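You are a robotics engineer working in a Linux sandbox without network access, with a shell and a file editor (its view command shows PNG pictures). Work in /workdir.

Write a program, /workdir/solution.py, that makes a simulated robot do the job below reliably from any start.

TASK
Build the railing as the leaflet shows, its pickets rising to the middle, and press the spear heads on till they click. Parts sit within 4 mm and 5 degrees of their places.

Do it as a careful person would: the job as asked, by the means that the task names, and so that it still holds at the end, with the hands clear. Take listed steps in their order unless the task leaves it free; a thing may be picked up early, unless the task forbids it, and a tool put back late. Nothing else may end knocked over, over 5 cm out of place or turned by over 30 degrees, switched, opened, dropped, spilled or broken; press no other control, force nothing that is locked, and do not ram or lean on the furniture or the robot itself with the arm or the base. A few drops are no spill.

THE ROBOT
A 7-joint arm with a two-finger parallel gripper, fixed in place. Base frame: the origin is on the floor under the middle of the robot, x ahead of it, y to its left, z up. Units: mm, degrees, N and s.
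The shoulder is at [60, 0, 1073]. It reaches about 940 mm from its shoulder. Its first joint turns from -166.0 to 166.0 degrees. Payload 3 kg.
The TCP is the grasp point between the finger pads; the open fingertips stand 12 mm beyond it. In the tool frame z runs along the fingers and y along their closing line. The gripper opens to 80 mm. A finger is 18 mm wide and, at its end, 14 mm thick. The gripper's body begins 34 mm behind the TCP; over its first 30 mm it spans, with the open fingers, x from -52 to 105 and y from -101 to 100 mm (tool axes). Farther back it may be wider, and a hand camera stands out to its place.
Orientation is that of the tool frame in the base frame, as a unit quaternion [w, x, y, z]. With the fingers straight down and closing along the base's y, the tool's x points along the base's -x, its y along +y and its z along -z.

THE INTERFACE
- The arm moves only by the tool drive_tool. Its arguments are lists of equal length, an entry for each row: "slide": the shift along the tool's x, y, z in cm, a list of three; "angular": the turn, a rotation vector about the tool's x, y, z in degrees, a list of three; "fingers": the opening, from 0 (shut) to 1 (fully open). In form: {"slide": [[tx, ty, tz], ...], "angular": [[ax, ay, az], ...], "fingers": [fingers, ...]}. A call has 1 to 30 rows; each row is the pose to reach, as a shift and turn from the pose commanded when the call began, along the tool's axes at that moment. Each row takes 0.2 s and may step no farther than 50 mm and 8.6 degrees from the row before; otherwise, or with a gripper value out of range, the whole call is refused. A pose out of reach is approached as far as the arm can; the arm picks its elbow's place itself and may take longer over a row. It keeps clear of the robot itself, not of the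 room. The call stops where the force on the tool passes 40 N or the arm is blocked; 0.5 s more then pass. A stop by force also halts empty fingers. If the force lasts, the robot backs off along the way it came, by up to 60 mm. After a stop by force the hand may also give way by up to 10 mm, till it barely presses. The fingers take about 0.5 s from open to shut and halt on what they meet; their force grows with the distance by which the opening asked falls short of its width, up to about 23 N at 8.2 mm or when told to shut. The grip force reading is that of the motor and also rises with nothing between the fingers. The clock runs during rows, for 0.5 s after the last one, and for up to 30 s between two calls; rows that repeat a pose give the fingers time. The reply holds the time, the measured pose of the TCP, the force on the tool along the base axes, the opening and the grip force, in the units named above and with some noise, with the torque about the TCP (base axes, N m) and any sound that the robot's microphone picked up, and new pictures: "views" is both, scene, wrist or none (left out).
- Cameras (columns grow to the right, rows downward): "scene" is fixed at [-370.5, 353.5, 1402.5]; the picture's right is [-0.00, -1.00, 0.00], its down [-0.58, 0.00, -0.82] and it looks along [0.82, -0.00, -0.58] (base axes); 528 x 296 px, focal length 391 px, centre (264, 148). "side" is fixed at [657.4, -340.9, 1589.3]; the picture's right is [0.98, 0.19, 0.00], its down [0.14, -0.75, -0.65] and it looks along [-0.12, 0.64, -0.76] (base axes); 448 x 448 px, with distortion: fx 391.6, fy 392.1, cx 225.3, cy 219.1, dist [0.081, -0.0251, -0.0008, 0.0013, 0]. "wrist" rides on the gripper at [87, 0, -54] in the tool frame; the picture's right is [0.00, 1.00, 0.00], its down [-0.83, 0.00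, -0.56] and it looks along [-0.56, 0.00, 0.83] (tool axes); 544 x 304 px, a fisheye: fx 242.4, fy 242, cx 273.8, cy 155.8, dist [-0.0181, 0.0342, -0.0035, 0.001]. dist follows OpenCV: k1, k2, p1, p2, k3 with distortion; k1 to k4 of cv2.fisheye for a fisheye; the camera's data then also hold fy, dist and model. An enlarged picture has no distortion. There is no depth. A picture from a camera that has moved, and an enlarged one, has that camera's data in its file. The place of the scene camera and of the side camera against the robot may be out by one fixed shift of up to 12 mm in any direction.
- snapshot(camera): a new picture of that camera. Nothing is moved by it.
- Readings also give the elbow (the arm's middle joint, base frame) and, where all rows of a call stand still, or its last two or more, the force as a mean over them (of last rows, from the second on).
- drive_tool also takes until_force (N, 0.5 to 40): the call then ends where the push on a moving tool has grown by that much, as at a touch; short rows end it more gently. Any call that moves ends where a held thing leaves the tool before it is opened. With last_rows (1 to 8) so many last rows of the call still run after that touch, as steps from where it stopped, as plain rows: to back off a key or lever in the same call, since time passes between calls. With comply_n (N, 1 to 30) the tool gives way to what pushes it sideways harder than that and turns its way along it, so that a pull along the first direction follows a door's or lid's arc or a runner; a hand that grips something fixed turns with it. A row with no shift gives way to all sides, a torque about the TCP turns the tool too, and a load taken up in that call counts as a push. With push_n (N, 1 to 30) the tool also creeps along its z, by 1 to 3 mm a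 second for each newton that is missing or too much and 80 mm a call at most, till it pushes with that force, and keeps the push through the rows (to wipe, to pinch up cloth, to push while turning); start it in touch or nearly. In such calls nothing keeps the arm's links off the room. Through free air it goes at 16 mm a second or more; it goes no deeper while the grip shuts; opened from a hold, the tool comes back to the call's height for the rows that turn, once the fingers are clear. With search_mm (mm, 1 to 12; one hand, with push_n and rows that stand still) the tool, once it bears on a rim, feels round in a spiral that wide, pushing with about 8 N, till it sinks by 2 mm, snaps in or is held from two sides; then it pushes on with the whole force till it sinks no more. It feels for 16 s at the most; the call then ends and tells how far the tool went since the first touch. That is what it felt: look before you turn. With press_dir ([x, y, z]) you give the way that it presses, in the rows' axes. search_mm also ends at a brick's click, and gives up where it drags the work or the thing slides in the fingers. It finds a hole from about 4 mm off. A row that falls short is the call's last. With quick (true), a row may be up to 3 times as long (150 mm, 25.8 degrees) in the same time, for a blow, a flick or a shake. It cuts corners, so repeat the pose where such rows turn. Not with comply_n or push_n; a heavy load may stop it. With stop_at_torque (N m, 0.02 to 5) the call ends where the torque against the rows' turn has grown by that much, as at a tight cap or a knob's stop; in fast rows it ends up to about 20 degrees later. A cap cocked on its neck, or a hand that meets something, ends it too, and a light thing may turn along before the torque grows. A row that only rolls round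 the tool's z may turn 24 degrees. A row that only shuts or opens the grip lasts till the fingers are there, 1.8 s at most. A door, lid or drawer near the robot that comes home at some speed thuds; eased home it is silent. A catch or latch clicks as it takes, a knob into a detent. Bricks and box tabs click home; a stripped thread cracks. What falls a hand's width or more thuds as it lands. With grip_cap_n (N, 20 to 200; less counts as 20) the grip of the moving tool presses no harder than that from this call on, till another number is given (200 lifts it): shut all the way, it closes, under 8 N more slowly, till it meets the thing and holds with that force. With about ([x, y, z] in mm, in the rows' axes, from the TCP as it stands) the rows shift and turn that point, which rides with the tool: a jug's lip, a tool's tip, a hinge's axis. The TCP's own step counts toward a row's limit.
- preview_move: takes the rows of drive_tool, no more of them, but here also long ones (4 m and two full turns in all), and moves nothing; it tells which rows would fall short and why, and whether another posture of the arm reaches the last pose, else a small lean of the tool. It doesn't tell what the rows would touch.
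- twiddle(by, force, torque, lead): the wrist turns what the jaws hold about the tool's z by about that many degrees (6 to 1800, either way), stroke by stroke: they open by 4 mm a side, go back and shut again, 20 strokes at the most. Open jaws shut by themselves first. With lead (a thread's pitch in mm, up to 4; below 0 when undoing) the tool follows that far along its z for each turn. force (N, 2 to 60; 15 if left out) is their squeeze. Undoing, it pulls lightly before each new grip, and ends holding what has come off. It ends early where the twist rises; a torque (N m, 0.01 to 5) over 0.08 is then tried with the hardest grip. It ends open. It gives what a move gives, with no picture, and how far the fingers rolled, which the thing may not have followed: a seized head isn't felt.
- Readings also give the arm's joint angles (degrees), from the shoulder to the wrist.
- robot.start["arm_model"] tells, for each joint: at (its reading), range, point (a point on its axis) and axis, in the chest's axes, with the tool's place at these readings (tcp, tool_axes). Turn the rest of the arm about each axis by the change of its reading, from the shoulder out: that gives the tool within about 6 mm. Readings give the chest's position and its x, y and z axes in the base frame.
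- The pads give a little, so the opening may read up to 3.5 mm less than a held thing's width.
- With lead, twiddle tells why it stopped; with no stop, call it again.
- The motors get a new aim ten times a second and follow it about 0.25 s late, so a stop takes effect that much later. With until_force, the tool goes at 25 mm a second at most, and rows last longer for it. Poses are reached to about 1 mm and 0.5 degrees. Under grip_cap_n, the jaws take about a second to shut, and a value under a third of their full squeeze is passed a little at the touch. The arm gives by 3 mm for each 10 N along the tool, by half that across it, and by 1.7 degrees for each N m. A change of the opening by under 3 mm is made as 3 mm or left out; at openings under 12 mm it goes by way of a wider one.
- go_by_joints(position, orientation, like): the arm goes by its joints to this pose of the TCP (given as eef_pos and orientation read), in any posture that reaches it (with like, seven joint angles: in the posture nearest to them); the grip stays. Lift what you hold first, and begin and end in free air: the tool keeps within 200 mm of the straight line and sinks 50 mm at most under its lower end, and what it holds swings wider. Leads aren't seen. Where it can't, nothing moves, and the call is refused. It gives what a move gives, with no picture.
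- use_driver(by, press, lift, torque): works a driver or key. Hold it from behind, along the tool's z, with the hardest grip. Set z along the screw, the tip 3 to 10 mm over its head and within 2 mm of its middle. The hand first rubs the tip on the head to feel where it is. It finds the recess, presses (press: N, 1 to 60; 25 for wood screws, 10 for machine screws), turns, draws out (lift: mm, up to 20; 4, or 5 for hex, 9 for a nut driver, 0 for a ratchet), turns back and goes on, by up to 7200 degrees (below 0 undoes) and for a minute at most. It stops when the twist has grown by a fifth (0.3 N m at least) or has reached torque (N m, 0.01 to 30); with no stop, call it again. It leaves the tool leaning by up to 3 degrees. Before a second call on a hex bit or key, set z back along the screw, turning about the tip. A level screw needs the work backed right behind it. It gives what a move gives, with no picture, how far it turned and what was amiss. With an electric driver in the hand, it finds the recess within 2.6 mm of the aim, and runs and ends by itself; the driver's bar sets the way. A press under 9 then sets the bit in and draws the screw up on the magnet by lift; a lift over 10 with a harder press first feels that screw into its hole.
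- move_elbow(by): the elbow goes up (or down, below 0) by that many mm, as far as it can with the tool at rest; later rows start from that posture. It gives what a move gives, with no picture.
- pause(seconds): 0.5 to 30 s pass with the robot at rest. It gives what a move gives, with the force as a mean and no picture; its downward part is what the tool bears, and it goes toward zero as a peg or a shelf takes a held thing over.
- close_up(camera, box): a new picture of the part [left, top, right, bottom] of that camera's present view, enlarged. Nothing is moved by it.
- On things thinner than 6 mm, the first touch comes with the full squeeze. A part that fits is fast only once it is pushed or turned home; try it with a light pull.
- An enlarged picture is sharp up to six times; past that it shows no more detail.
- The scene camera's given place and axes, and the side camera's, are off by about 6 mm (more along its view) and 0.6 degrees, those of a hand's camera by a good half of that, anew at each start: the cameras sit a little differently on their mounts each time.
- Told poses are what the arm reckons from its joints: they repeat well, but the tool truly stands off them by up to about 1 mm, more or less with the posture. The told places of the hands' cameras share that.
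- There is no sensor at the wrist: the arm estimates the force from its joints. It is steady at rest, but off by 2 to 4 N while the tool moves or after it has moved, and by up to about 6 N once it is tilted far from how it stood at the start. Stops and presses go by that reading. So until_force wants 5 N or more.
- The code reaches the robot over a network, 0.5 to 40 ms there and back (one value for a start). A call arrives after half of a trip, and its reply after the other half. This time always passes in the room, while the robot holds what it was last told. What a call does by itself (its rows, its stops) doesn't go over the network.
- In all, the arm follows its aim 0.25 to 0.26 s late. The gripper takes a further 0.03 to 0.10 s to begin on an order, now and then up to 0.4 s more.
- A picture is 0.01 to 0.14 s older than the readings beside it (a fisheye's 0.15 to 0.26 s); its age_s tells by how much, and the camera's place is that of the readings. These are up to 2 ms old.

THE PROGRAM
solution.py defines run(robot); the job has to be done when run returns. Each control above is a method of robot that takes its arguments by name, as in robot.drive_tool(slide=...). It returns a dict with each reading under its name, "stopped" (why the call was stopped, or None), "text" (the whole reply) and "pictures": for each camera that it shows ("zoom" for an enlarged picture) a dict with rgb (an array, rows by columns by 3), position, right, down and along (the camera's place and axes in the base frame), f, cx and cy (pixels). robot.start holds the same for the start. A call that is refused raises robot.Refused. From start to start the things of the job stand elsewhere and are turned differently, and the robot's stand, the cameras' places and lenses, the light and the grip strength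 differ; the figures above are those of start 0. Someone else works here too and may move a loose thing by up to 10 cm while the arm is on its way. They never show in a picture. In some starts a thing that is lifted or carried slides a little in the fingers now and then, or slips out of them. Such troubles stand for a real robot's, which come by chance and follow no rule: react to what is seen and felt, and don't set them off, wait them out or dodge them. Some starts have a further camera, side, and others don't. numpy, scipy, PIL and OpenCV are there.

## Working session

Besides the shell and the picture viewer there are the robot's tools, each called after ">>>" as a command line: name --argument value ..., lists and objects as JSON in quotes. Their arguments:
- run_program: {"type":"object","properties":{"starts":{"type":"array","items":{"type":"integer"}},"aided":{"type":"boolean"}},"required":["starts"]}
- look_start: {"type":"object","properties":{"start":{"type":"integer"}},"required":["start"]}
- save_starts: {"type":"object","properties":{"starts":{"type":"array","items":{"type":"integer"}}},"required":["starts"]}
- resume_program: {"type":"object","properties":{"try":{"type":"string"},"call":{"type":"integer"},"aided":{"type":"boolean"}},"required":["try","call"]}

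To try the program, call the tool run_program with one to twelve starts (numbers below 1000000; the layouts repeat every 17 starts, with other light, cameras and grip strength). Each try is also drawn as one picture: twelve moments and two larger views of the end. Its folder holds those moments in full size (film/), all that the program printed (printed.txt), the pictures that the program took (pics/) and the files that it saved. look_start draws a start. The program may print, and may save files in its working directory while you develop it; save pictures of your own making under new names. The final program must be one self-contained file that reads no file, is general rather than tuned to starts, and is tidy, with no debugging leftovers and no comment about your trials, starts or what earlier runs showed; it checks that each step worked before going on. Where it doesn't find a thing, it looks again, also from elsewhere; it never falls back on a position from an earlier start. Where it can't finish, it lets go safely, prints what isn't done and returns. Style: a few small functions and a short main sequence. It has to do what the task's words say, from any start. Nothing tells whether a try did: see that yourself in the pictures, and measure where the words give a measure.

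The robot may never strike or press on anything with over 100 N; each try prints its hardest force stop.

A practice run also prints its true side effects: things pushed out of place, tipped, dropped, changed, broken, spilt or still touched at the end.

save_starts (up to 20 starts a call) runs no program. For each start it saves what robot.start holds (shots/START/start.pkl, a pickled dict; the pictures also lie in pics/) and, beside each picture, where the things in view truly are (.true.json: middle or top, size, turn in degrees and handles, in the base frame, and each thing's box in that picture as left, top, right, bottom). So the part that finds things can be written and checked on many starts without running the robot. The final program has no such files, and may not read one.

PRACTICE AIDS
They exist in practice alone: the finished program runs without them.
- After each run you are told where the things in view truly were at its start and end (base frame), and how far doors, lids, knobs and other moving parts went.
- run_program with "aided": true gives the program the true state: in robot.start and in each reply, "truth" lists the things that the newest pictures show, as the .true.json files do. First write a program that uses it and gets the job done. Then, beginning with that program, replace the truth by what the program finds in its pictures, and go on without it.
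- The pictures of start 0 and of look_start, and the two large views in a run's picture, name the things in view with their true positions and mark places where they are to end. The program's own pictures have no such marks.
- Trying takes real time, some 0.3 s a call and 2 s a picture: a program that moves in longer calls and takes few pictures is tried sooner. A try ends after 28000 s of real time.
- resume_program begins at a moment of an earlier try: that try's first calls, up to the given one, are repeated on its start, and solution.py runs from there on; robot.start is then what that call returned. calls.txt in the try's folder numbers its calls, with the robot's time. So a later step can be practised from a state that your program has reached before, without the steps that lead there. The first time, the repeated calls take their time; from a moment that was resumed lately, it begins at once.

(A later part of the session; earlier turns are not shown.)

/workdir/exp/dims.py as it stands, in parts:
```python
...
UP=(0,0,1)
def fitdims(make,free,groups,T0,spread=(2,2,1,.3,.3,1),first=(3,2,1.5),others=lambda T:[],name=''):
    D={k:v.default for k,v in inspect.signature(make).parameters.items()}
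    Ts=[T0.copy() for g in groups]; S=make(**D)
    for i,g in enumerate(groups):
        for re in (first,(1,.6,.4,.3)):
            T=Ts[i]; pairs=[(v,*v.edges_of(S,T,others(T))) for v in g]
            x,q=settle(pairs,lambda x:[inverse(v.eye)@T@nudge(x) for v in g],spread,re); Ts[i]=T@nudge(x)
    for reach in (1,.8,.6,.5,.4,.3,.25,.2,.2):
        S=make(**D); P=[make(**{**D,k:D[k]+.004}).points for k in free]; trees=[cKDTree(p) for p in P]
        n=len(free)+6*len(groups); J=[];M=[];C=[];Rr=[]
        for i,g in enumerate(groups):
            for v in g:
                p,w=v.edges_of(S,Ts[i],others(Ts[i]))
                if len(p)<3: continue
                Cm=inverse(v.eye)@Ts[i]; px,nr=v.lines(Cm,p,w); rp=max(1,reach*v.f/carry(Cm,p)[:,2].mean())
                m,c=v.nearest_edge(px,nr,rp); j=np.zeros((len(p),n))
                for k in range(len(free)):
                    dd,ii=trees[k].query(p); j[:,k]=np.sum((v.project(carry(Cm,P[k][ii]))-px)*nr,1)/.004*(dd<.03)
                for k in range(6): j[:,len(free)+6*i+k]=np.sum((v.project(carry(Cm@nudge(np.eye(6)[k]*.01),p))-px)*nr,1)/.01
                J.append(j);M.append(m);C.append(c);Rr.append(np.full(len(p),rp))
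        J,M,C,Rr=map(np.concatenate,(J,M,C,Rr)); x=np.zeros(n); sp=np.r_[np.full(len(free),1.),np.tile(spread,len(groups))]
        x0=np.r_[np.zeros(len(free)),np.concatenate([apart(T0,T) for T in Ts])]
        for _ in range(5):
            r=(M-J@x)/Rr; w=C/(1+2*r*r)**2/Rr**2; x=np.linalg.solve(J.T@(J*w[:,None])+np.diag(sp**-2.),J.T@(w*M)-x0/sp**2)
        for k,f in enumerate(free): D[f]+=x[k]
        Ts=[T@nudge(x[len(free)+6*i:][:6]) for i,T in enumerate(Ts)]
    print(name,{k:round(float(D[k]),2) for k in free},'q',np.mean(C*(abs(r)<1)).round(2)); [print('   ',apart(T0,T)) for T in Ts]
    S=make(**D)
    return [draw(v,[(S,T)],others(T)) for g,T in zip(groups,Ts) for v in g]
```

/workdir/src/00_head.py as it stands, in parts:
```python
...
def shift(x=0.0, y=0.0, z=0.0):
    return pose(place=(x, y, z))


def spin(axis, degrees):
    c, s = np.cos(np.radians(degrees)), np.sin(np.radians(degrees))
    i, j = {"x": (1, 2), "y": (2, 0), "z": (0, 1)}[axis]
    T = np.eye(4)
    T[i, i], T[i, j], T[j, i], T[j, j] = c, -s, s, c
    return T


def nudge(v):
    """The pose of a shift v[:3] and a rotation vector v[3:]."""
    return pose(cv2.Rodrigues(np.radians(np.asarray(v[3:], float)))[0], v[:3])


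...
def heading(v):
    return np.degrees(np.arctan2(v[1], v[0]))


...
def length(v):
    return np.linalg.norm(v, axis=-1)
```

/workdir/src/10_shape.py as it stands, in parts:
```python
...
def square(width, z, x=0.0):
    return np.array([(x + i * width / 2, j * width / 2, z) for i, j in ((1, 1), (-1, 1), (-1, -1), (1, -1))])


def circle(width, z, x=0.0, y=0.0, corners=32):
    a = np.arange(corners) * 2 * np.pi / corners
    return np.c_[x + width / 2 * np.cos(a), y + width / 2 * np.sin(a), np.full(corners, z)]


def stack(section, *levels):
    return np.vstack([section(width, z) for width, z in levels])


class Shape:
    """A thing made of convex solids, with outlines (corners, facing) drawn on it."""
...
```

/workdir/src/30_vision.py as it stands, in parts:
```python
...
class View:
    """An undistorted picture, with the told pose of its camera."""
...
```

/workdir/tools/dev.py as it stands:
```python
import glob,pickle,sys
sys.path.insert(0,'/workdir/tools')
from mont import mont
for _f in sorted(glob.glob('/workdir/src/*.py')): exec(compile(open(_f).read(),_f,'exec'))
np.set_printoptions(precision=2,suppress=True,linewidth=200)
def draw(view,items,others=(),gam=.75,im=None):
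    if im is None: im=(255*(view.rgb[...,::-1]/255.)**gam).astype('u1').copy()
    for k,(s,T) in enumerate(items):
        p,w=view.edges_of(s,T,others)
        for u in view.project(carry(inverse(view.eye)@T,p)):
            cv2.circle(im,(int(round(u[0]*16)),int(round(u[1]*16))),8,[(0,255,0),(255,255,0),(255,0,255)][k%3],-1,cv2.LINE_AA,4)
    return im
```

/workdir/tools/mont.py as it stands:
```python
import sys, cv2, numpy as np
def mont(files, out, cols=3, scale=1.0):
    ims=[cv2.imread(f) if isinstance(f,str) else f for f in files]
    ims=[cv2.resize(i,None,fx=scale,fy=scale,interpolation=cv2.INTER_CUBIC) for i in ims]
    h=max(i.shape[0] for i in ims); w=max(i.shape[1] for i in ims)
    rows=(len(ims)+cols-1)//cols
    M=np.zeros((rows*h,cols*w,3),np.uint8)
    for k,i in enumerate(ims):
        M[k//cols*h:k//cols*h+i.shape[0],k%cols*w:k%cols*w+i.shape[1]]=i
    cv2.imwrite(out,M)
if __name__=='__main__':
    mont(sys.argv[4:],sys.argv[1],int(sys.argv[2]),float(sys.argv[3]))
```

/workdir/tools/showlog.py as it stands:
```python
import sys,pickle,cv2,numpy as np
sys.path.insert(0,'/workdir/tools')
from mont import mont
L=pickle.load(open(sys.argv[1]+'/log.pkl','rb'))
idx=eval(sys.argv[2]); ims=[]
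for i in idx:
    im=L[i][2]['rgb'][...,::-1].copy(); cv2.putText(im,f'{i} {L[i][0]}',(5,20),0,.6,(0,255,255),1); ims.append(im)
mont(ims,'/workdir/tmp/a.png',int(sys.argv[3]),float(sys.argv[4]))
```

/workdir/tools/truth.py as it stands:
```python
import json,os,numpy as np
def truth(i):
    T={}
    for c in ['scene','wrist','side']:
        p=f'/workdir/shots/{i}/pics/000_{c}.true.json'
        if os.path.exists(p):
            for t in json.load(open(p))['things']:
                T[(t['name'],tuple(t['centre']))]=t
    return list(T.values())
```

>>> run_program --starts '[29,30,31,32,33]' --aided true

```text
start 29: the program ran to its end; ended at 21 s after 20 calls; force stops 0; side effects: none; picture: runs/010_start29/film.png
truly, at the start (base frame, mm): bottom rail middle [527.0, 486.0, 759.0], turned -45.0 degrees; short picket middle [304.0, 731.0, 830.0], turned -61.0 degrees; medium picket middle [366.0, 621.0, 840.0], turned -61.0 degrees; long picket middle [283.0, 768.0, 850.0], turned -61.0 degrees; medium picket middle [325.0, 694.0, 840.0], turned -61.0 degrees; short picket middle [345.0, 658.0, 830.0], turned -61.0 degrees; cast collar middle [604.0, 697.0, 765.0], turned -51.0 degrees; cast collar middle [185.0, 538.0, 765.0], turned 117.0 degrees; cast collar middle [162.0, 627.0, 765.0], turned 160.0 degrees; channel rail middle [460.0, 340.0, 759.0], turned -25.0 degrees; flat rail middle [435.0, 290.0, 756.0], turned -25.0 degrees; iron ring middle [671.0, 331.0, 774.0], turned -49.0 degrees; iron ring middle [713.0, 368.0, 774.0], turned -49.0 degrees; iron ring middle [726.0, 268.0, 774.0], turned -49.0 degrees; iron ring middle [768.0, 305.0, 774.0], turned -49.0 degrees; spear head middle [641.0, 52.0, 749.0], turned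 171.0 degrees
truly, at the end (base frame, mm): bottom rail middle [527.0, 486.0, 759.0], turned -45.0 degrees; short picket middle [304.0, 731.0, 830.0], turned -61.0 degrees; medium picket middle [366.0, 621.0, 840.0], turned -61.0 degrees; long picket middle [283.0, 768.0, 850.0], turned -61.0 degrees; medium picket middle [325.0, 694.0, 840.0], turned -61.0 degrees; short picket middle [345.0, 658.0, 830.0], turned -61.0 degrees; cast collar middle [604.0, 697.0, 765.0], turned -51.0 degrees; cast collar middle [185.0, 538.0, 765.0], turned 117.0 degrees; cast collar middle [162.0, 627.0, 765.0], turned 160.0 degrees; channel rail middle [460.0, 340.0, 759.0], turned -25.0 degrees; flat rail middle [435.0, 290.0, 756.0], turned -25.0 degrees; iron ring middle [671.0, 331.0, 774.0], turned -49.0 degrees; iron ring middle [713.0, 368.0, 774.0], turned -49.0 degrees; iron ring middle [726.0, 268.0, 774.0], turned -49.0 degrees; iron ring middle [768.0, 305.0, 774.0], turned -49.0 degrees; spear head middle [641.0, 52.0, 749.0], turned 171.0 degrees

start 30: the program ran to its end; ended at 20 s after 20 calls; force stops 0; side effects: none; picture: runs/010_start30/film.png
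truly, at the start (base frame, mm): bottom rail middle [531.0, 533.0, 759.0], turned -119.0 degrees; short picket middle [351.0, 757.0, 830.0], turned -77.0 degrees; medium picket middle [380.0, 634.0, 840.0], turned -77.0 degrees; long picket middle [342.0, 798.0, 850.0], turned -77.0 degrees; medium picket middle [361.0, 716.0, 840.0], turned -77.0 degrees; short picket middle [370.0, 675.0, 830.0], turned -77.0 degrees; cast collar middle [229.0, 658.0, 765.0], turned 131.0 degrees; cast collar middle [179.0, 712.0, 765.0], turned 97.0 degrees; cast collar middle [149.0, 483.0, 765.0], turned 141.0 degrees; channel rail middle [342.0, 328.0, 759.0], turned -44.0 degrees; flat rail middle [303.0, 288.0, 756.0], turned -44.0 degrees; iron ring middle [618.0, 181.0, 774.0], turned -45.0 degrees; iron ring middle [658.0, 221.0, 774.0], turned -45.0 degrees; iron ring middle [678.0, 122.0, 774.0], turned -45.0 degrees; iron ring middle [717.0, 162.0, 774.0], turned -45.0 degrees; spear head middle [540.0, 190.0, 749.0], turned 52.0 degrees
truly, at the end (base frame, mm): bottom rail middle [531.0, 533.0, 759.0], turned -119.0 degrees; short picket middle [351.0, 757.0, 830.0], turned -77.0 degrees; medium picket middle [380.0, 634.0, 840.0], turned -77.0 degrees; long picket middle [342.0, 798.0, 850.0], turned -77.0 degrees; medium picket middle [361.0, 716.0, 840.0], turned -77.0 degrees; short picket middle [370.0, 675.0, 830.0], turned -77.0 degrees; cast collar middle [229.0, 658.0, 765.0], turned 131.0 degrees; cast collar middle [179.0, 712.0, 765.0], turned 97.0 degrees; cast collar middle [149.0, 483.0, 765.0], turned 141.0 degrees; channel rail middle [342.0, 328.0, 759.0], turned -44.0 degrees; flat rail middle [303.0, 288.0, 756.0], turned -44.0 degrees;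 iron ring middle [618.0, 181.0, 774.0], turned -45.0 degrees; iron ring middle [658.0, 221.0, 774.0], turned -45.0 degrees; iron ring middle [678.0, 122.0, 774.0], turned -45.0 degrees; iron ring middle [717.0, 162.0, 774.0], turned -45.0 degrees; spear head middle [540.0, 190.0, 749.0], turned 52.0 degrees

start 31: the program ran to its end; ended at 22 s after 20 calls; force stops 0; side effects: none; picture: runs/010_start31/film.png
truly, at the start (base frame, mm): bottom rail middle [436.0, 618.0, 759.0], turned 41.0 degrees; short picket middle [101.0, 638.0, 830.0], turned -58.0 degrees; medium picket middle [168.0, 531.0, 840.0], turned -58.0 degrees; long picket middle [79.0, 674.0, 850.0], turned -58.0 degrees; medium picket middle [124.0, 603.0, 840.0], turned -58.0 degrees; short picket middle [146.0, 567.0, 830.0], turned -58.0 degrees; cast collar middle [242.0, 740.0, 765.0], turned 111.0 degrees; cast collar middle [5.0, 554.0, 765.0], turned 55.0 degrees; cast collar middle [246.0, 815.0, 765.0], turned -141.0 degrees; channel rail middle [334.0, 413.0, 759.0], turned -37.0 degrees; flat rail middle [300.0, 369.0, 756.0], turned -37.0 degrees; iron ring middle [546.0, 249.0, 774.0], turned -62.0 degrees; iron ring middle [596.0, 275.0, 774.0], turned -62.0 degrees; iron ring middle [586.0, 175.0, 774.0], turned -62.0 degrees; iron ring middle [635.0, 201.0, 774.0], turned -62.0 degrees; spear head middle [544.0, 550.0, 749.0], turned -1.0 degrees
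truly, at the end (base frame, mm): bottom rail middle [436.0, 618.0, 759.0], turned 41.0 degrees; short picket middle [101.0, 638.0, 830.0], turned -58.0 degrees; medium picket middle [168.0, 531.0, 840.0], turned -58.0 degrees; long picket middle [79.0, 674.0, 850.0], turned -58.0 degrees; medium picket middle [124.0, 603.0, 840.0], turned -58.0 degrees; short picket middle [146.0, 567.0, 830.0], turned -58.0 degrees; cast collar middle [242.0, 740.0, 765.0], turned 111.0 degrees; cast collar middle [5.0, 554.0, 765.0], turned 55.0 degrees; cast collar middle [246.0, 815.0, 765.0], turned -141.0 degrees; channel rail middle [334.0, 413.0, 759.0], turned -37.0 degrees; flat rail middle [300.0, 369.0, 756.0], turned -37.0 degrees; iron ring middle [546.0, 249.0, 774.0], turned -62.0 degrees; iron ring middle [596.0, 275.0, 774.0], turned -62.0 degrees; iron ring middle [586.0, 175.0, 774.0], turned -62.0 degrees; iron ring middle [635.0, 201.0, 774.0], turned -62.0 degrees; spear head middle [544.0, 550.0, 749.0], turned -1.0 degrees

start 32: the program ran to its end; ended at 21 s after 20 calls; force stops 0; side effects: none; picture: runs/010_start32/film.png
truly, at the start (base frame, mm): bottom rail middle [640.0, 0.0, 759.0], turned -90.0 degrees; short picket middle [663.0, 384.0, 830.0], turned -95.0 degrees; medium picket middle [653.0, 259.0, 840.0], turned -95.0 degrees; long picket middle [667.0, 426.0, 850.0], turned -95.0 degrees; medium picket middle [660.0, 342.0, 840.0], turned -95.0 degrees; short picket middle [656.0, 301.0, 830.0], turned -95.0 degrees; cast collar middle [780.0, 15.0, 765.0], turned 172.0 degrees; cast collar middle [487.0, 329.0, 765.0], turned -14.0 degrees; cast collar middle [878.0, 335.0, 765.0], turned -67.0 degrees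; channel rail middle [476.0, 55.0, 759.0], turned -91.0 degrees; flat rail middle [420.0, 55.0, 756.0], turned -91.0 degrees; iron ring middle [686.0, -265.0, 774.0], turned -101.0 degrees; iron ring middle [741.0, -276.0, 774.0], turned -101.0 degrees; iron ring middle [670.0, -348.0, 774.0], turned -101.0 degrees; iron ring middle [725.0, -358.0, 774.0], turned -101.0 degrees; spear head middle [558.0, -318.0, 749.0], turned 36.0 degrees
truly, at the end (base frame, mm): bottom rail middle [640.0, 0.0, 759.0], turned -90.0 degrees; short picket middle [663.0, 384.0, 830.0], turned -95.0 degrees; medium picket middle [653.0, 259.0, 840.0], turned -95.0 degrees; long picket middle [667.0, 426.0, 850.0], turned -95.0 degrees; medium picket middle [660.0, 342.0, 840.0], turned -95.0 degrees; short picket middle [656.0, 301.0, 830.0], turned -95.0 degrees; cast collar middle [780.0, 15.0, 765.0], turned 172.0 degrees; cast collar middle [487.0, 329.0, 765.0], turned -14.0 degrees; cast collar middle [878.0, 335.0, 765.0], turned -67.0 degrees; channel rail middle [476.0, 55.0, 759.0], turned -91.0 degrees; flat rail middle [420.0, 55.0, 756.0], turned -91.0 degrees; iron ring middle [686.0, -265.0, 774.0], turned -101.0 degrees; iron ring middle [741.0, -276.0, 774.0], turned -101.0 degrees; iron ring middle [670.0, -348.0, 774.0], turned -101.0 degrees; iron ring middle [725.0, -358.0, 774.0], turned -101.0 degrees; spear head middle [558.0, -318.0, 749.0], turned 36.0 degrees

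start 33: the program ran to its end; ended at 20 s after 20 calls; force stops 0; side effects: none; picture: runs/010_start33/film.png
truly, at the start (base frame, mm): bottom rail middle [649.0, 69.0, 759.0], turned -104.0 degrees; short picket middle [715.0, 413.0, 830.0], turned -71.0 degrees; medium picket middle [756.0, 294.0, 840.0], turned -71.0 degrees; long picket middle [702.0, 453.0, 850.0], turned -71.0 degrees; medium picket middle [729.0, 373.0, 840.0], turned -71.0 degrees; short picket middle [743.0, 334.0, 830.0], turned -71.0 degrees; cast collar middle [456.0, 299.0, 765.0], turned 133.0 degrees; cast collar middle [583.0, 393.0, 765.0], turned 15.0 degrees; cast collar middle [732.0, 573.0, 765.0], turned -94.0 degrees; channel rail middle [496.0, 84.0, 759.0], turned -86.0 degrees; flat rail middle [440.0, 80.0, 756.0], turned -86.0 degrees; iron ring middle [663.0, -251.0, 774.0], turned -95.0 degrees; iron ring middle [719.0, -256.0, 774.0], turned -95.0 degrees; iron ring middle [655.0, -334.0, 774.0], turned -95.0 degrees; iron ring middle [711.0, -339.0, 774.0], turned -95.0 degrees; spear head middle [457.0, -205.0, 749.0], turned -110.0 degrees
truly, at the end (base frame, mm): bottom rail middle [649.0, 69.0, 759.0], turned -104.0 degrees; short picket middle [715.0, 413.0, 830.0], turned -71.0 degrees; medium picket middle [756.0, 294.0, 840.0], turned -71.0 degrees; long picket middle [702.0, 453.0, 850.0], turned -71.0 degrees; medium picket middle [729.0, 373.0, 840.0], turned -71.0 degrees; short picket middle [743.0, 334.0, 830.0], turned -71.0 degrees; cast collar middle [456.0, 299.0, 765.0], turned 133.0 degrees; cast collar middle [583.0, 393.0, 765.0], turned 15.0 degrees; cast collar middle [732.0, 573.0, 765.0], turned -94.0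 degrees; channel rail middle [496.0, 84.0, 759.0], turned -86.0 degrees; flat rail middle [440.0, 80.0, 756.0], turned -86.0 degrees; iron ring middle [663.0, -251.0, 774.0], turned -95.0 degrees; iron ring middle [719.0, -256.0, 774.0], turned -95.0 degrees; iron ring middle [655.0, -334.0, 774.0], turned -95.0 degrees; iron ring middle [711.0, -339.0, 774.0], turned -95.0 degrees; spear head middle [457.0, -205.0, 749.0], turned -110.0 degrees
```

```bash
cd /workdir && rm -f tmp/a.png && python tools/showlog.py runs/009_start22 "range(9)" 3 0.9; python -c "
import pickle
L=pickle.load(open('runs/009_start22/log.pkl','rb'))
for l in L: print(l[0],l[2]['f'],l[2]['cx'],l[2]['cy'],len(l[3] or []),[t['centre'] for t in l[3] or [] if 'spear' in t['name']], set(t['name'] for t in l[3] or [])-{'spear head','iron ring','cast collar','short picket','medium picket','long picket','bottom rail','flat rail','channel rail'})
"
```

```text
near 403.5 271.3 349.7 16 [[590.0, 171.0, 749.0]] set()
near 403.5 271.3 349.7 16 [[590.0, 171.0, 749.0]] set()
near 403.5 271.3 349.7 16 [[590.0, 171.0, 749.0]] set()
near 403.5 271.3 349.7 16 [[590.0, 171.0, 749.0]] set()
near 403.5 271.3 349.7 16 [[590.0, 171.0, 749.0]] set()
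far 403.5 271.3 349.7 16 [[590.0, 171.0, 749.0]] set()
far 403.5 271.3 349.7 16 [[590.0, 171.0, 749.0]] set()
far 403.5 271.3 349.7 16 [[590.0, 171.0, 749.0]] set()
far 403.5 271.3 349.7 16 [[590.0, 171.0, 749.0]] set()
```

View /workdir/tmp/a.png

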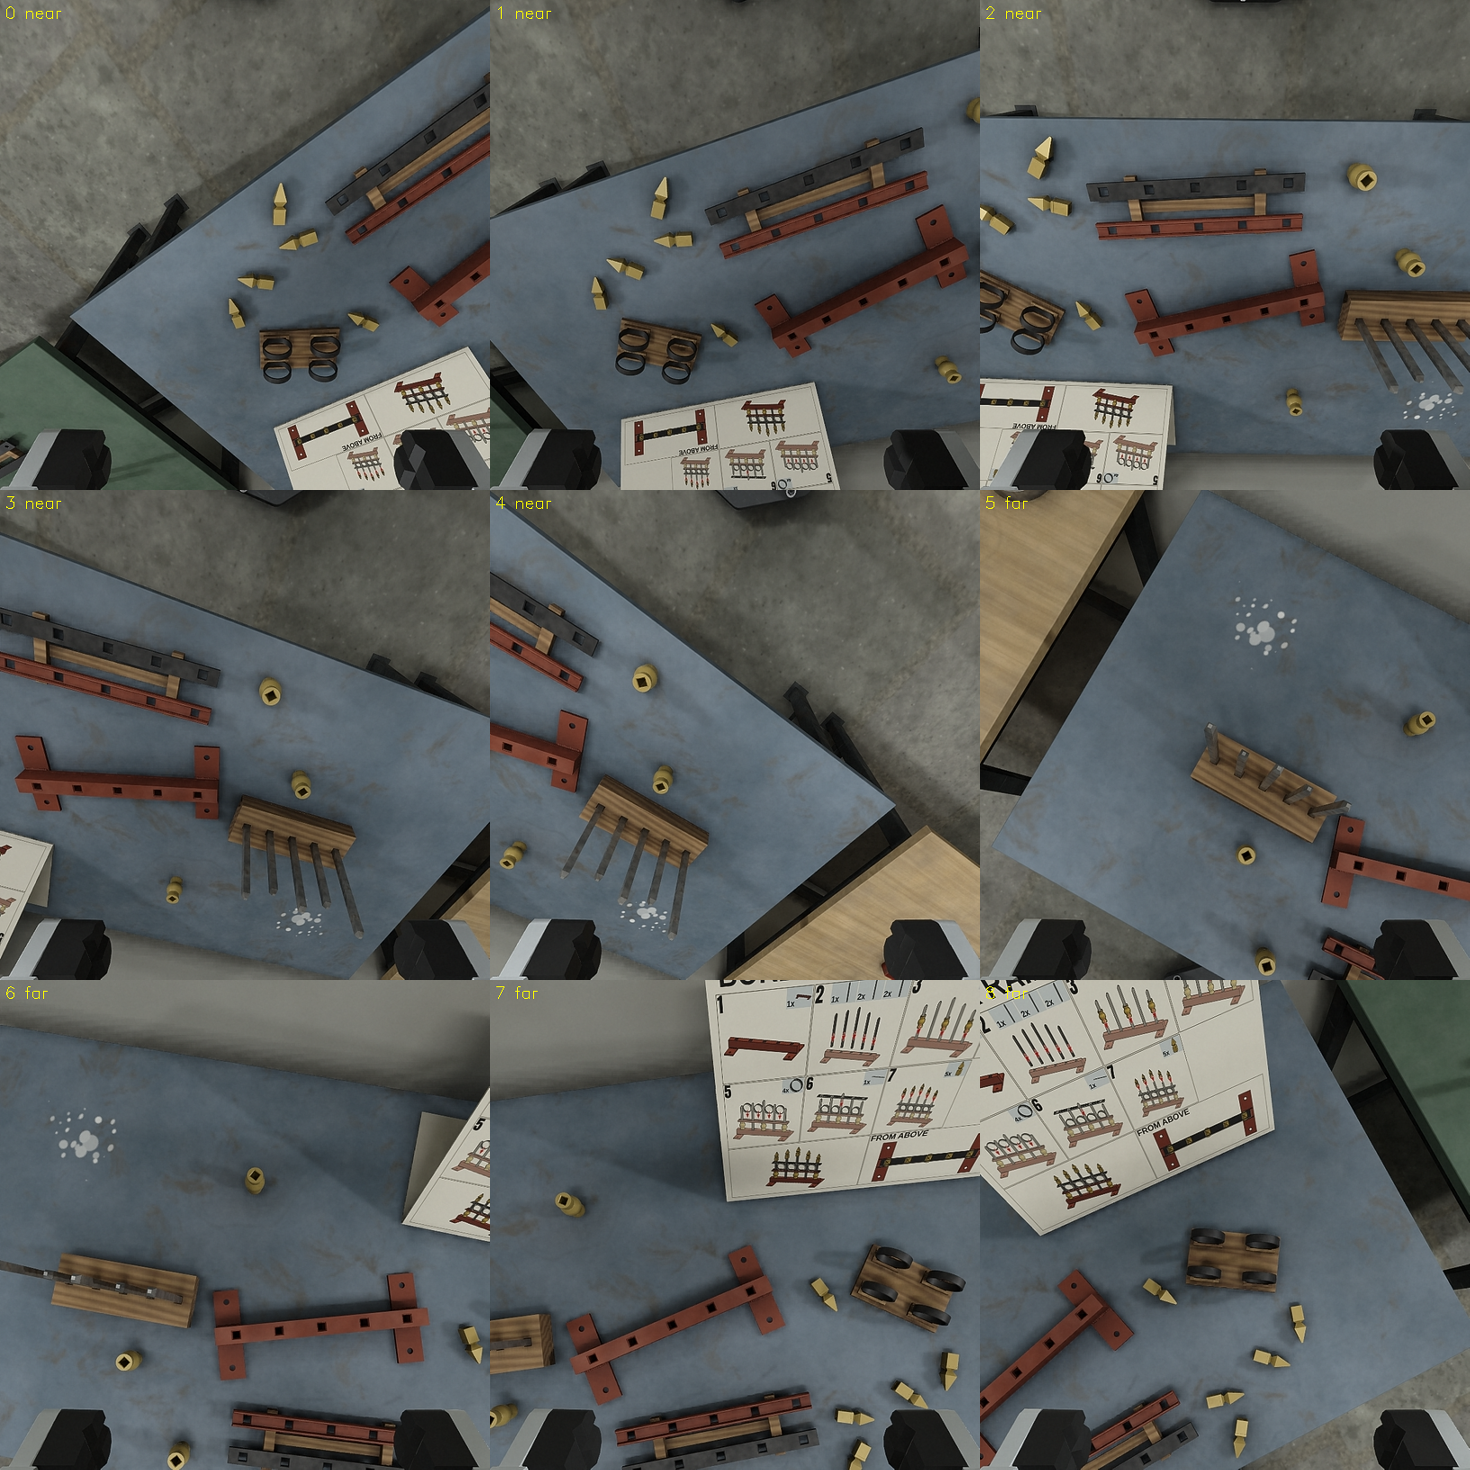

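```bash
cd /workdir && rm -f tmp/a.png && python tools/showlog.py runs/006_start0 "[0,1,2,4,6,7]" 3 0.9
```

```text
(no output)
```

View /workdir/tmp/a.png

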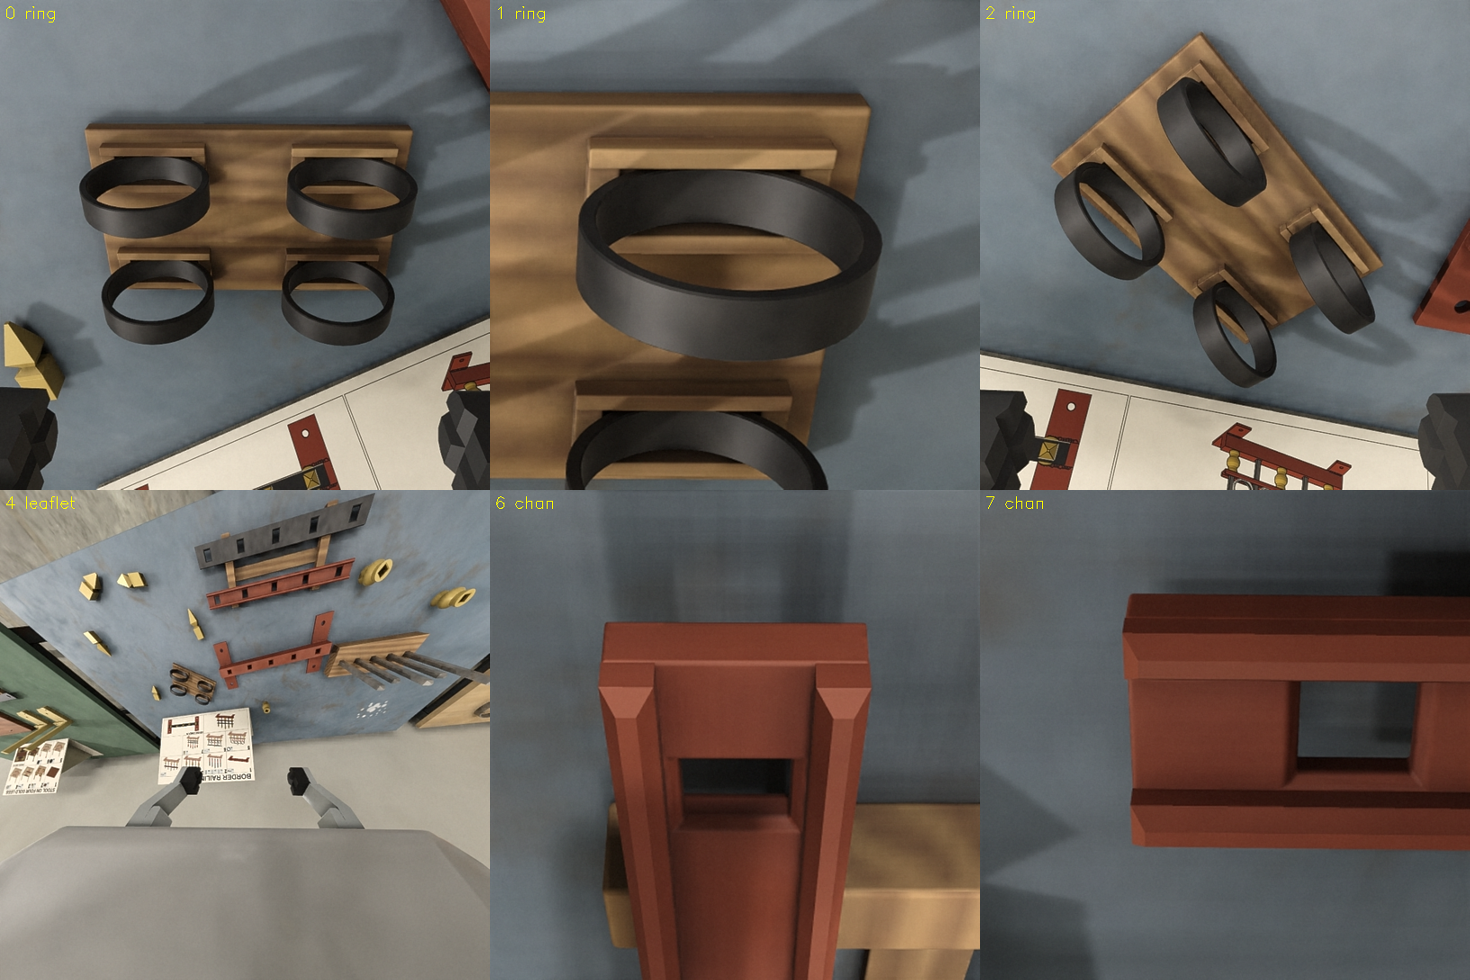

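```bash
cd /workdir && cat > exp/d2.py <<'EOF'
exec(open('exp/dims.py').read())
fx=pickle.load(open('tmp/fix0.pkl','rb'))[3:]
def views(p):
    V=[View(l[2]) for l in pickle.load(open(p,'rb'))]
    for v in V: v.eye=v.told@nudge(fx)
    return V
V=views('runs/006_start0/log.pkl'); V5=views('runs/005_start0/log.pkl'); V8=views('runs/008_start0/log.pkl')
def chan(w=24,h=10,web=5,ho=13.4,L=150,i0=7.2,c=1.5,hi=11):
    fl=[np.vstack([box(-L,L,s*i0,s*w/2,web,h-c),box(-L+c,L-c,s*(i0+c),s*(w/2-c),h,h)]) for s in (1,-1)]
    return Shape([box(-L,L,-w/2,w/2,0,web)]+fl,[(square(ho,web,k*64),UP) for k in range(-2,3)]+[(square(hi,web-1.2,k*64),UP) for k in range(-2,3)],1)
c=fitdims(chan,'w h web ho i0 c hi'.split(),[[V[6]],[V[7]]],shift(347,280,754)@spin('z',-47),name='chan',spread=(2,2,.5,.2,.2,.3))
def ring(d=51,w=12,di=45):
    return Shape([stack(circle,(d,-w/2),(d,w/2))],[(circle(di,s*w/2),(0,0,s)) for s in (1,-1)],1.5)
r=fitdims(ring,'d w di'.split(),[[V[0]],[V[1]],[V[2]]],shift(639,238,774)@spin('z',-81)@spin('x',90),name='ring',spread=(2,.5,2,1,1,.01))
def plate(L=71,W=44,h=8,cx=42,cy=28,cl=22,c0=7,c1=11,ch=16):
    return Shape([box(-L,L,-W,W,0,h)]+[box(i*cx-cl,i*cx+cl,j*cy+k*c0,j*cy+k*c1,h,ch) for i in (1,-1) for j in (1,-1) for k in (1,-1)])
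R=ring()
p=fitdims(plate,'L W h cl c0 c1 ch'.split(),[V[0:4]],shift(673,201,740)@spin('z',-81),name='plate',others=lambda T:[(R,T@shift(i*42,j*28,34)@spin('x',90)) for i in (1,-1) for j in (1,-1)])
def picket(w=10,t=7,wt=4.2,L=210):
    return Shape([stack(square,(w,0),(w,L-t),(wt,L))],[],1)
k=fitdims(picket,'w t wt'.split(),[[V8[3]]],shift(452,370.6,752)@spin('z',-42.75),name='picket',spread=(2,2,2,.1,.1,1))
def stand(L=105,W=40,h=36,ho=12):
    return Shape([box(-L,L,-W,W,0,h)],[(square(ho,h,k*42),UP) for k in range(-2,3)])
P=picket()
s=fitdims(stand,'L W h ho'.split(),[V5[35:43]],shift(276,603,740)@spin('z',-47),name='stand',first=(6,4,3,2),others=lambda T:[(P,T@shift(42*i,0,5)) for i in range(-2,3)])
mont([c[0],c[1],r[1],p[0],k[0],s[0]],'tmp/a.png',3,.9)
EOF
rm -f tmp/a.png; python exp/d2.py
```

```text
chan {'w': 24.33, 'h': 9.15, 'web': 4.45, 'ho': 14.45, 'i0': 7.26, 'c': 1.57, 'hi': 11.0} q 0.79
    [-1.14  0.2   0.01  0.03  0.04  0.32]
    [ 0.09  0.08  0.34  0.11 -0.11  0.13]
ring {'d': 52.08, 'w': 11.43, 'di': 46.08} q 0.78
    [ 0.7  -0.08  0.66 -0.08  0.01 -0.  ]
    [ 0.77  0.08  0.69 -0.11  0.06 -0.  ]
    [ 0.33 -0.09  0.08 -0.33  0.23 -0.  ]
plate {'L': 72.03, 'W': 44.87, 'h': 7.08, 'cl': 23.06, 'c0': 6.7, 'c1': 10.71, 'ch': 13.48} q 0.72
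    [ 0.34  0.63 -1.27  1.12  0.05  0.09]
picket {'w': 10.1, 't': 7.07, 'wt': 4.02} q 1.0
    [ 0.56 -0.01  0.42 -0.    0.03 -0.22]/workdir/src/30_vision.py:82: RuntimeWarning: Mean of empty slice.
  reach_px.append(np.full(len(points), max(1.0, reach * view.f / carry(here[i], points)[:, 2].mean())))
numpy/_core/_methods.py:144: RuntimeWarning: invalid value encountered in scalar divide
  ret = ret.dtype.type(ret / rcount)
Traceback (most recent call last):
  File "/workdir/exp/d2.py", line 25, in <module>
    s=fitdims(stand,'L W h ho'.split(),[V5[35:43]],shift(276,603,740)@spin('z',-47),name='stand',first=(6,4,3,2),others=lambda T:[(P,T@shift(42*i,0,5)) for i in range(-2,3)])
  File "<string>", line 11, in fitdims
  File "/workdir/src/30_vision.py", line 83, in settle
    miss, clear = view.nearest_edge(pixels, normals, reach_px[-1][0])
                                                     ~~~~~~~~~~~~^^^
IndexError: index 0 is out of bounds for axis 0 with size 0
```

View /workdir/tmp/a.png

```text
The path /workdir/tmp/a.png does not exist. Please provide a valid path.
```

```bash
cd /workdir && sed -i 's/pairs=\[(v,\*v.edges_of(S,T,others(T))) for v in g\]/pairs=[p for p in [(v,*v.edges_of(S,T,others(T))) for v in g] if len(p[1])>5]/; s/for v in g\],spread,re)/for v,_,_ in pairs],spread,re)/' exp/dims.py && python exp/d2.py | tail -2 && python - <<'EOF'
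exec(open('tools/dev.py').read())
from truth import truth
for t in {t['name']:t for t in truth(0)}.values(): print(t['name'],t['size'],t.get('foot_top_z'))
V=[View(l[2]) for l in pickle.load(open('runs/009_start22/log.pkl','rb'))]
def bp(v,u,z=740):
    d=v.eye[:3,:3]@np.r_[(np.array(u)-v.centre)/v.f,1]; return v.eye[:3,3]+d*(z-v.eye[2,3])/d[2]
a,b,c,d=bp(V[8],(67,283)),bp(V[8],(326,167)),bp(V[6],(448,271)),bp(V[6],(469,148))
print(a,b,c,d,length(a-b),heading(b-a),length(c-d),heading(d-c))
EOF
```

```text
stand {'L': 105.13, 'W': 40.01, 'h': 34.68, 'ho': 12.71} q 0.97
    [-0.74 -0.1   0.13  0.31  0.15 -0.34]
bottom rail [320.0, 140.0, 38.0] [740.0, 778.0]
short picket [10.0, 10.0, 170.0] [745.0, 915.0]
medium picket [10.0, 10.0, 190.0] [745.0, 935.0]
long picket [10.0, 10.0, 210.0] [745.0, 955.0]
cast collar [30.0, 30.0, 50.0] [740.0, 790.0]
channel rail [300.0, 24.0, 10.0] [754.0, 764.0]
flat rail [300.0, 24.0, 5.0] [754.0, 759.0]
iron ring [51.0, 51.0, 12.0] [748.0, 799.0]
spear head [18.0, 18.0, 58.0] [739.0, 758.0]
[741.   537.26 740.  ] [1027.68  227.3   740.  ] [750.04 528.44 740.  ] [888.4  660.23 740.  ] 422.21270320174784 -47.23429042277724 191.07828047590976 43.605894039226264
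```

View /workdir/tmp/a.png

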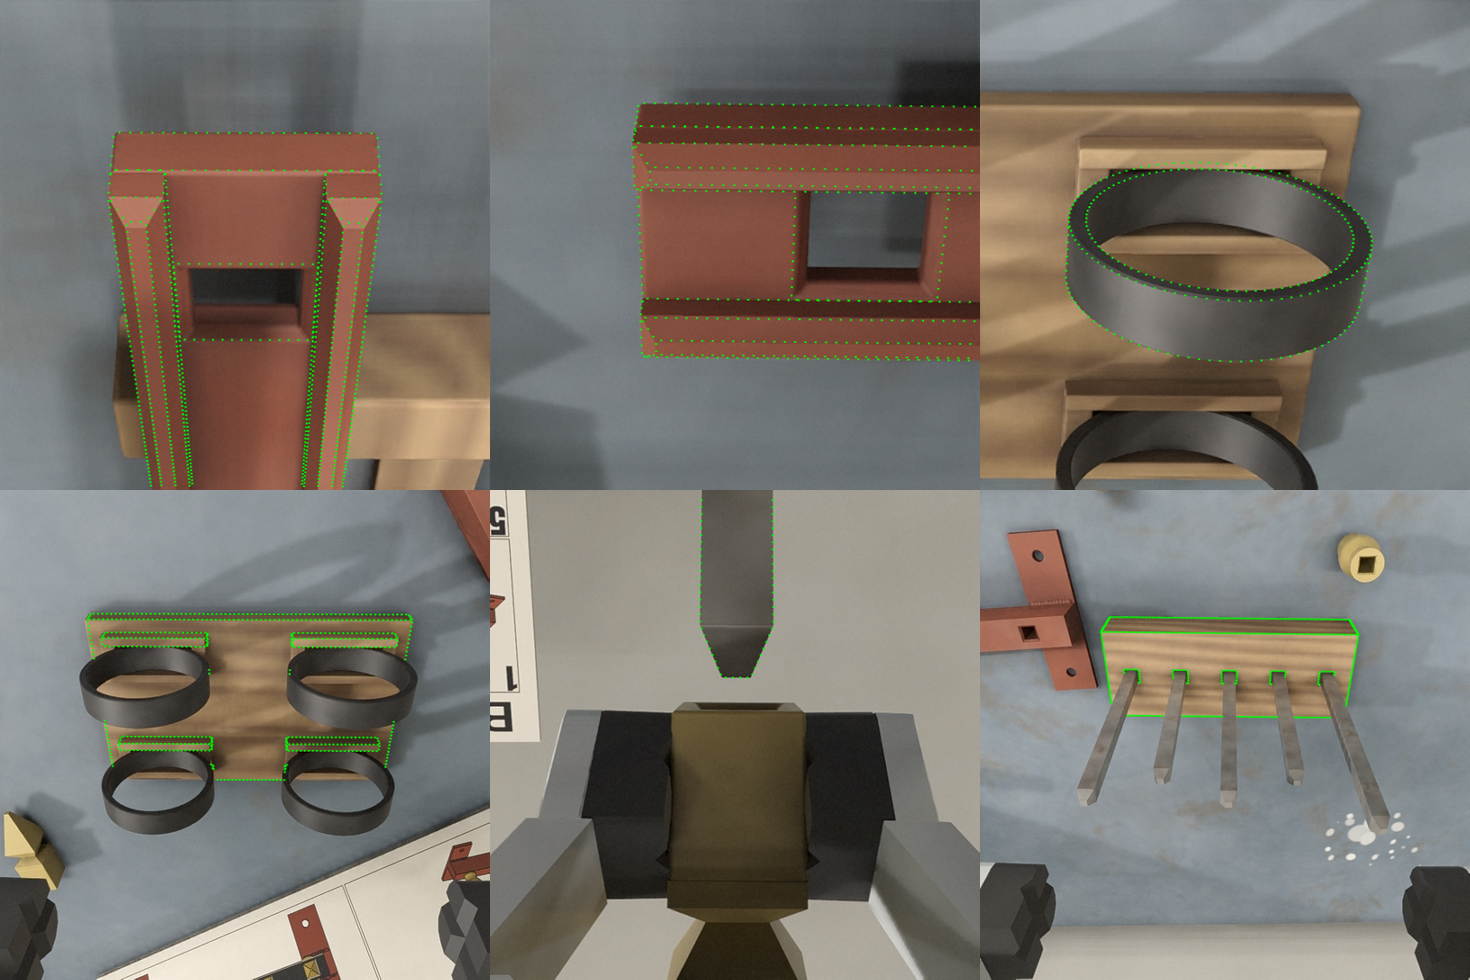

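```bash
cd /workdir && cat > exp/d3.py <<'EOF'
exec(open('exp/dims.py').read())
def card(W=210,h=269,d=125,back=191,t=2):
    return Shape([np.array([(s*W,y,z) for s in (1,-1) for y,z in ((0,0),(d,h),(d+t,h),(t,0))])],[],4)
for run,T in (('009_start22',shift(888,378,740)@spin('z',-47)),):
    V=[View(l[2]) for l in pickle.load(open(f'runs/{run}/log.pkl','rb'))]
    a=fitdims(card,'W h d'.split(),[V],T,name='card',first=(12,8,6,4,3),spread=(10,10,2,.1,.1,2))
def trestle(x=90,w=8,L=48,h=14,b=8,hb=8):
    return Shape([box(s*x-w,s*x+w,-L,L,0,h) for s in (1,-1)]+[box(-x,x,-b,b,0,hb)])
bar=Shape([box(-150,150,-12,12,14,22)])
T=shift(439.5,323,740)@spin('z',-42)
b=fitdims(trestle,'x w L b hb'.split(),[V],T,name='trestle',first=(6,4,3),others=lambda T:[(bar,T@shift(0,s*28)) for s in (1,-1)])
mont([a[0],a[1],a[8],b[1],b[2],b[7]],'tmp/a.png',3,.9)
EOF
rm -f tmp/a.png; python exp/d3.py
```

```text
card {'W': 209.24, 'h': 268.23, 'd': 126.65} q 0.54
    [-4.37  7.39  3.84 -0.01  0.04  1.86]
trestle {'x': 89.73, 'w': 7.36, 'L': 46.51, 'b': 7.84, 'hb': 10.18} q 0.51
    [-2.07  1.69 -0.44 -0.11 -0.09  0.23]
```

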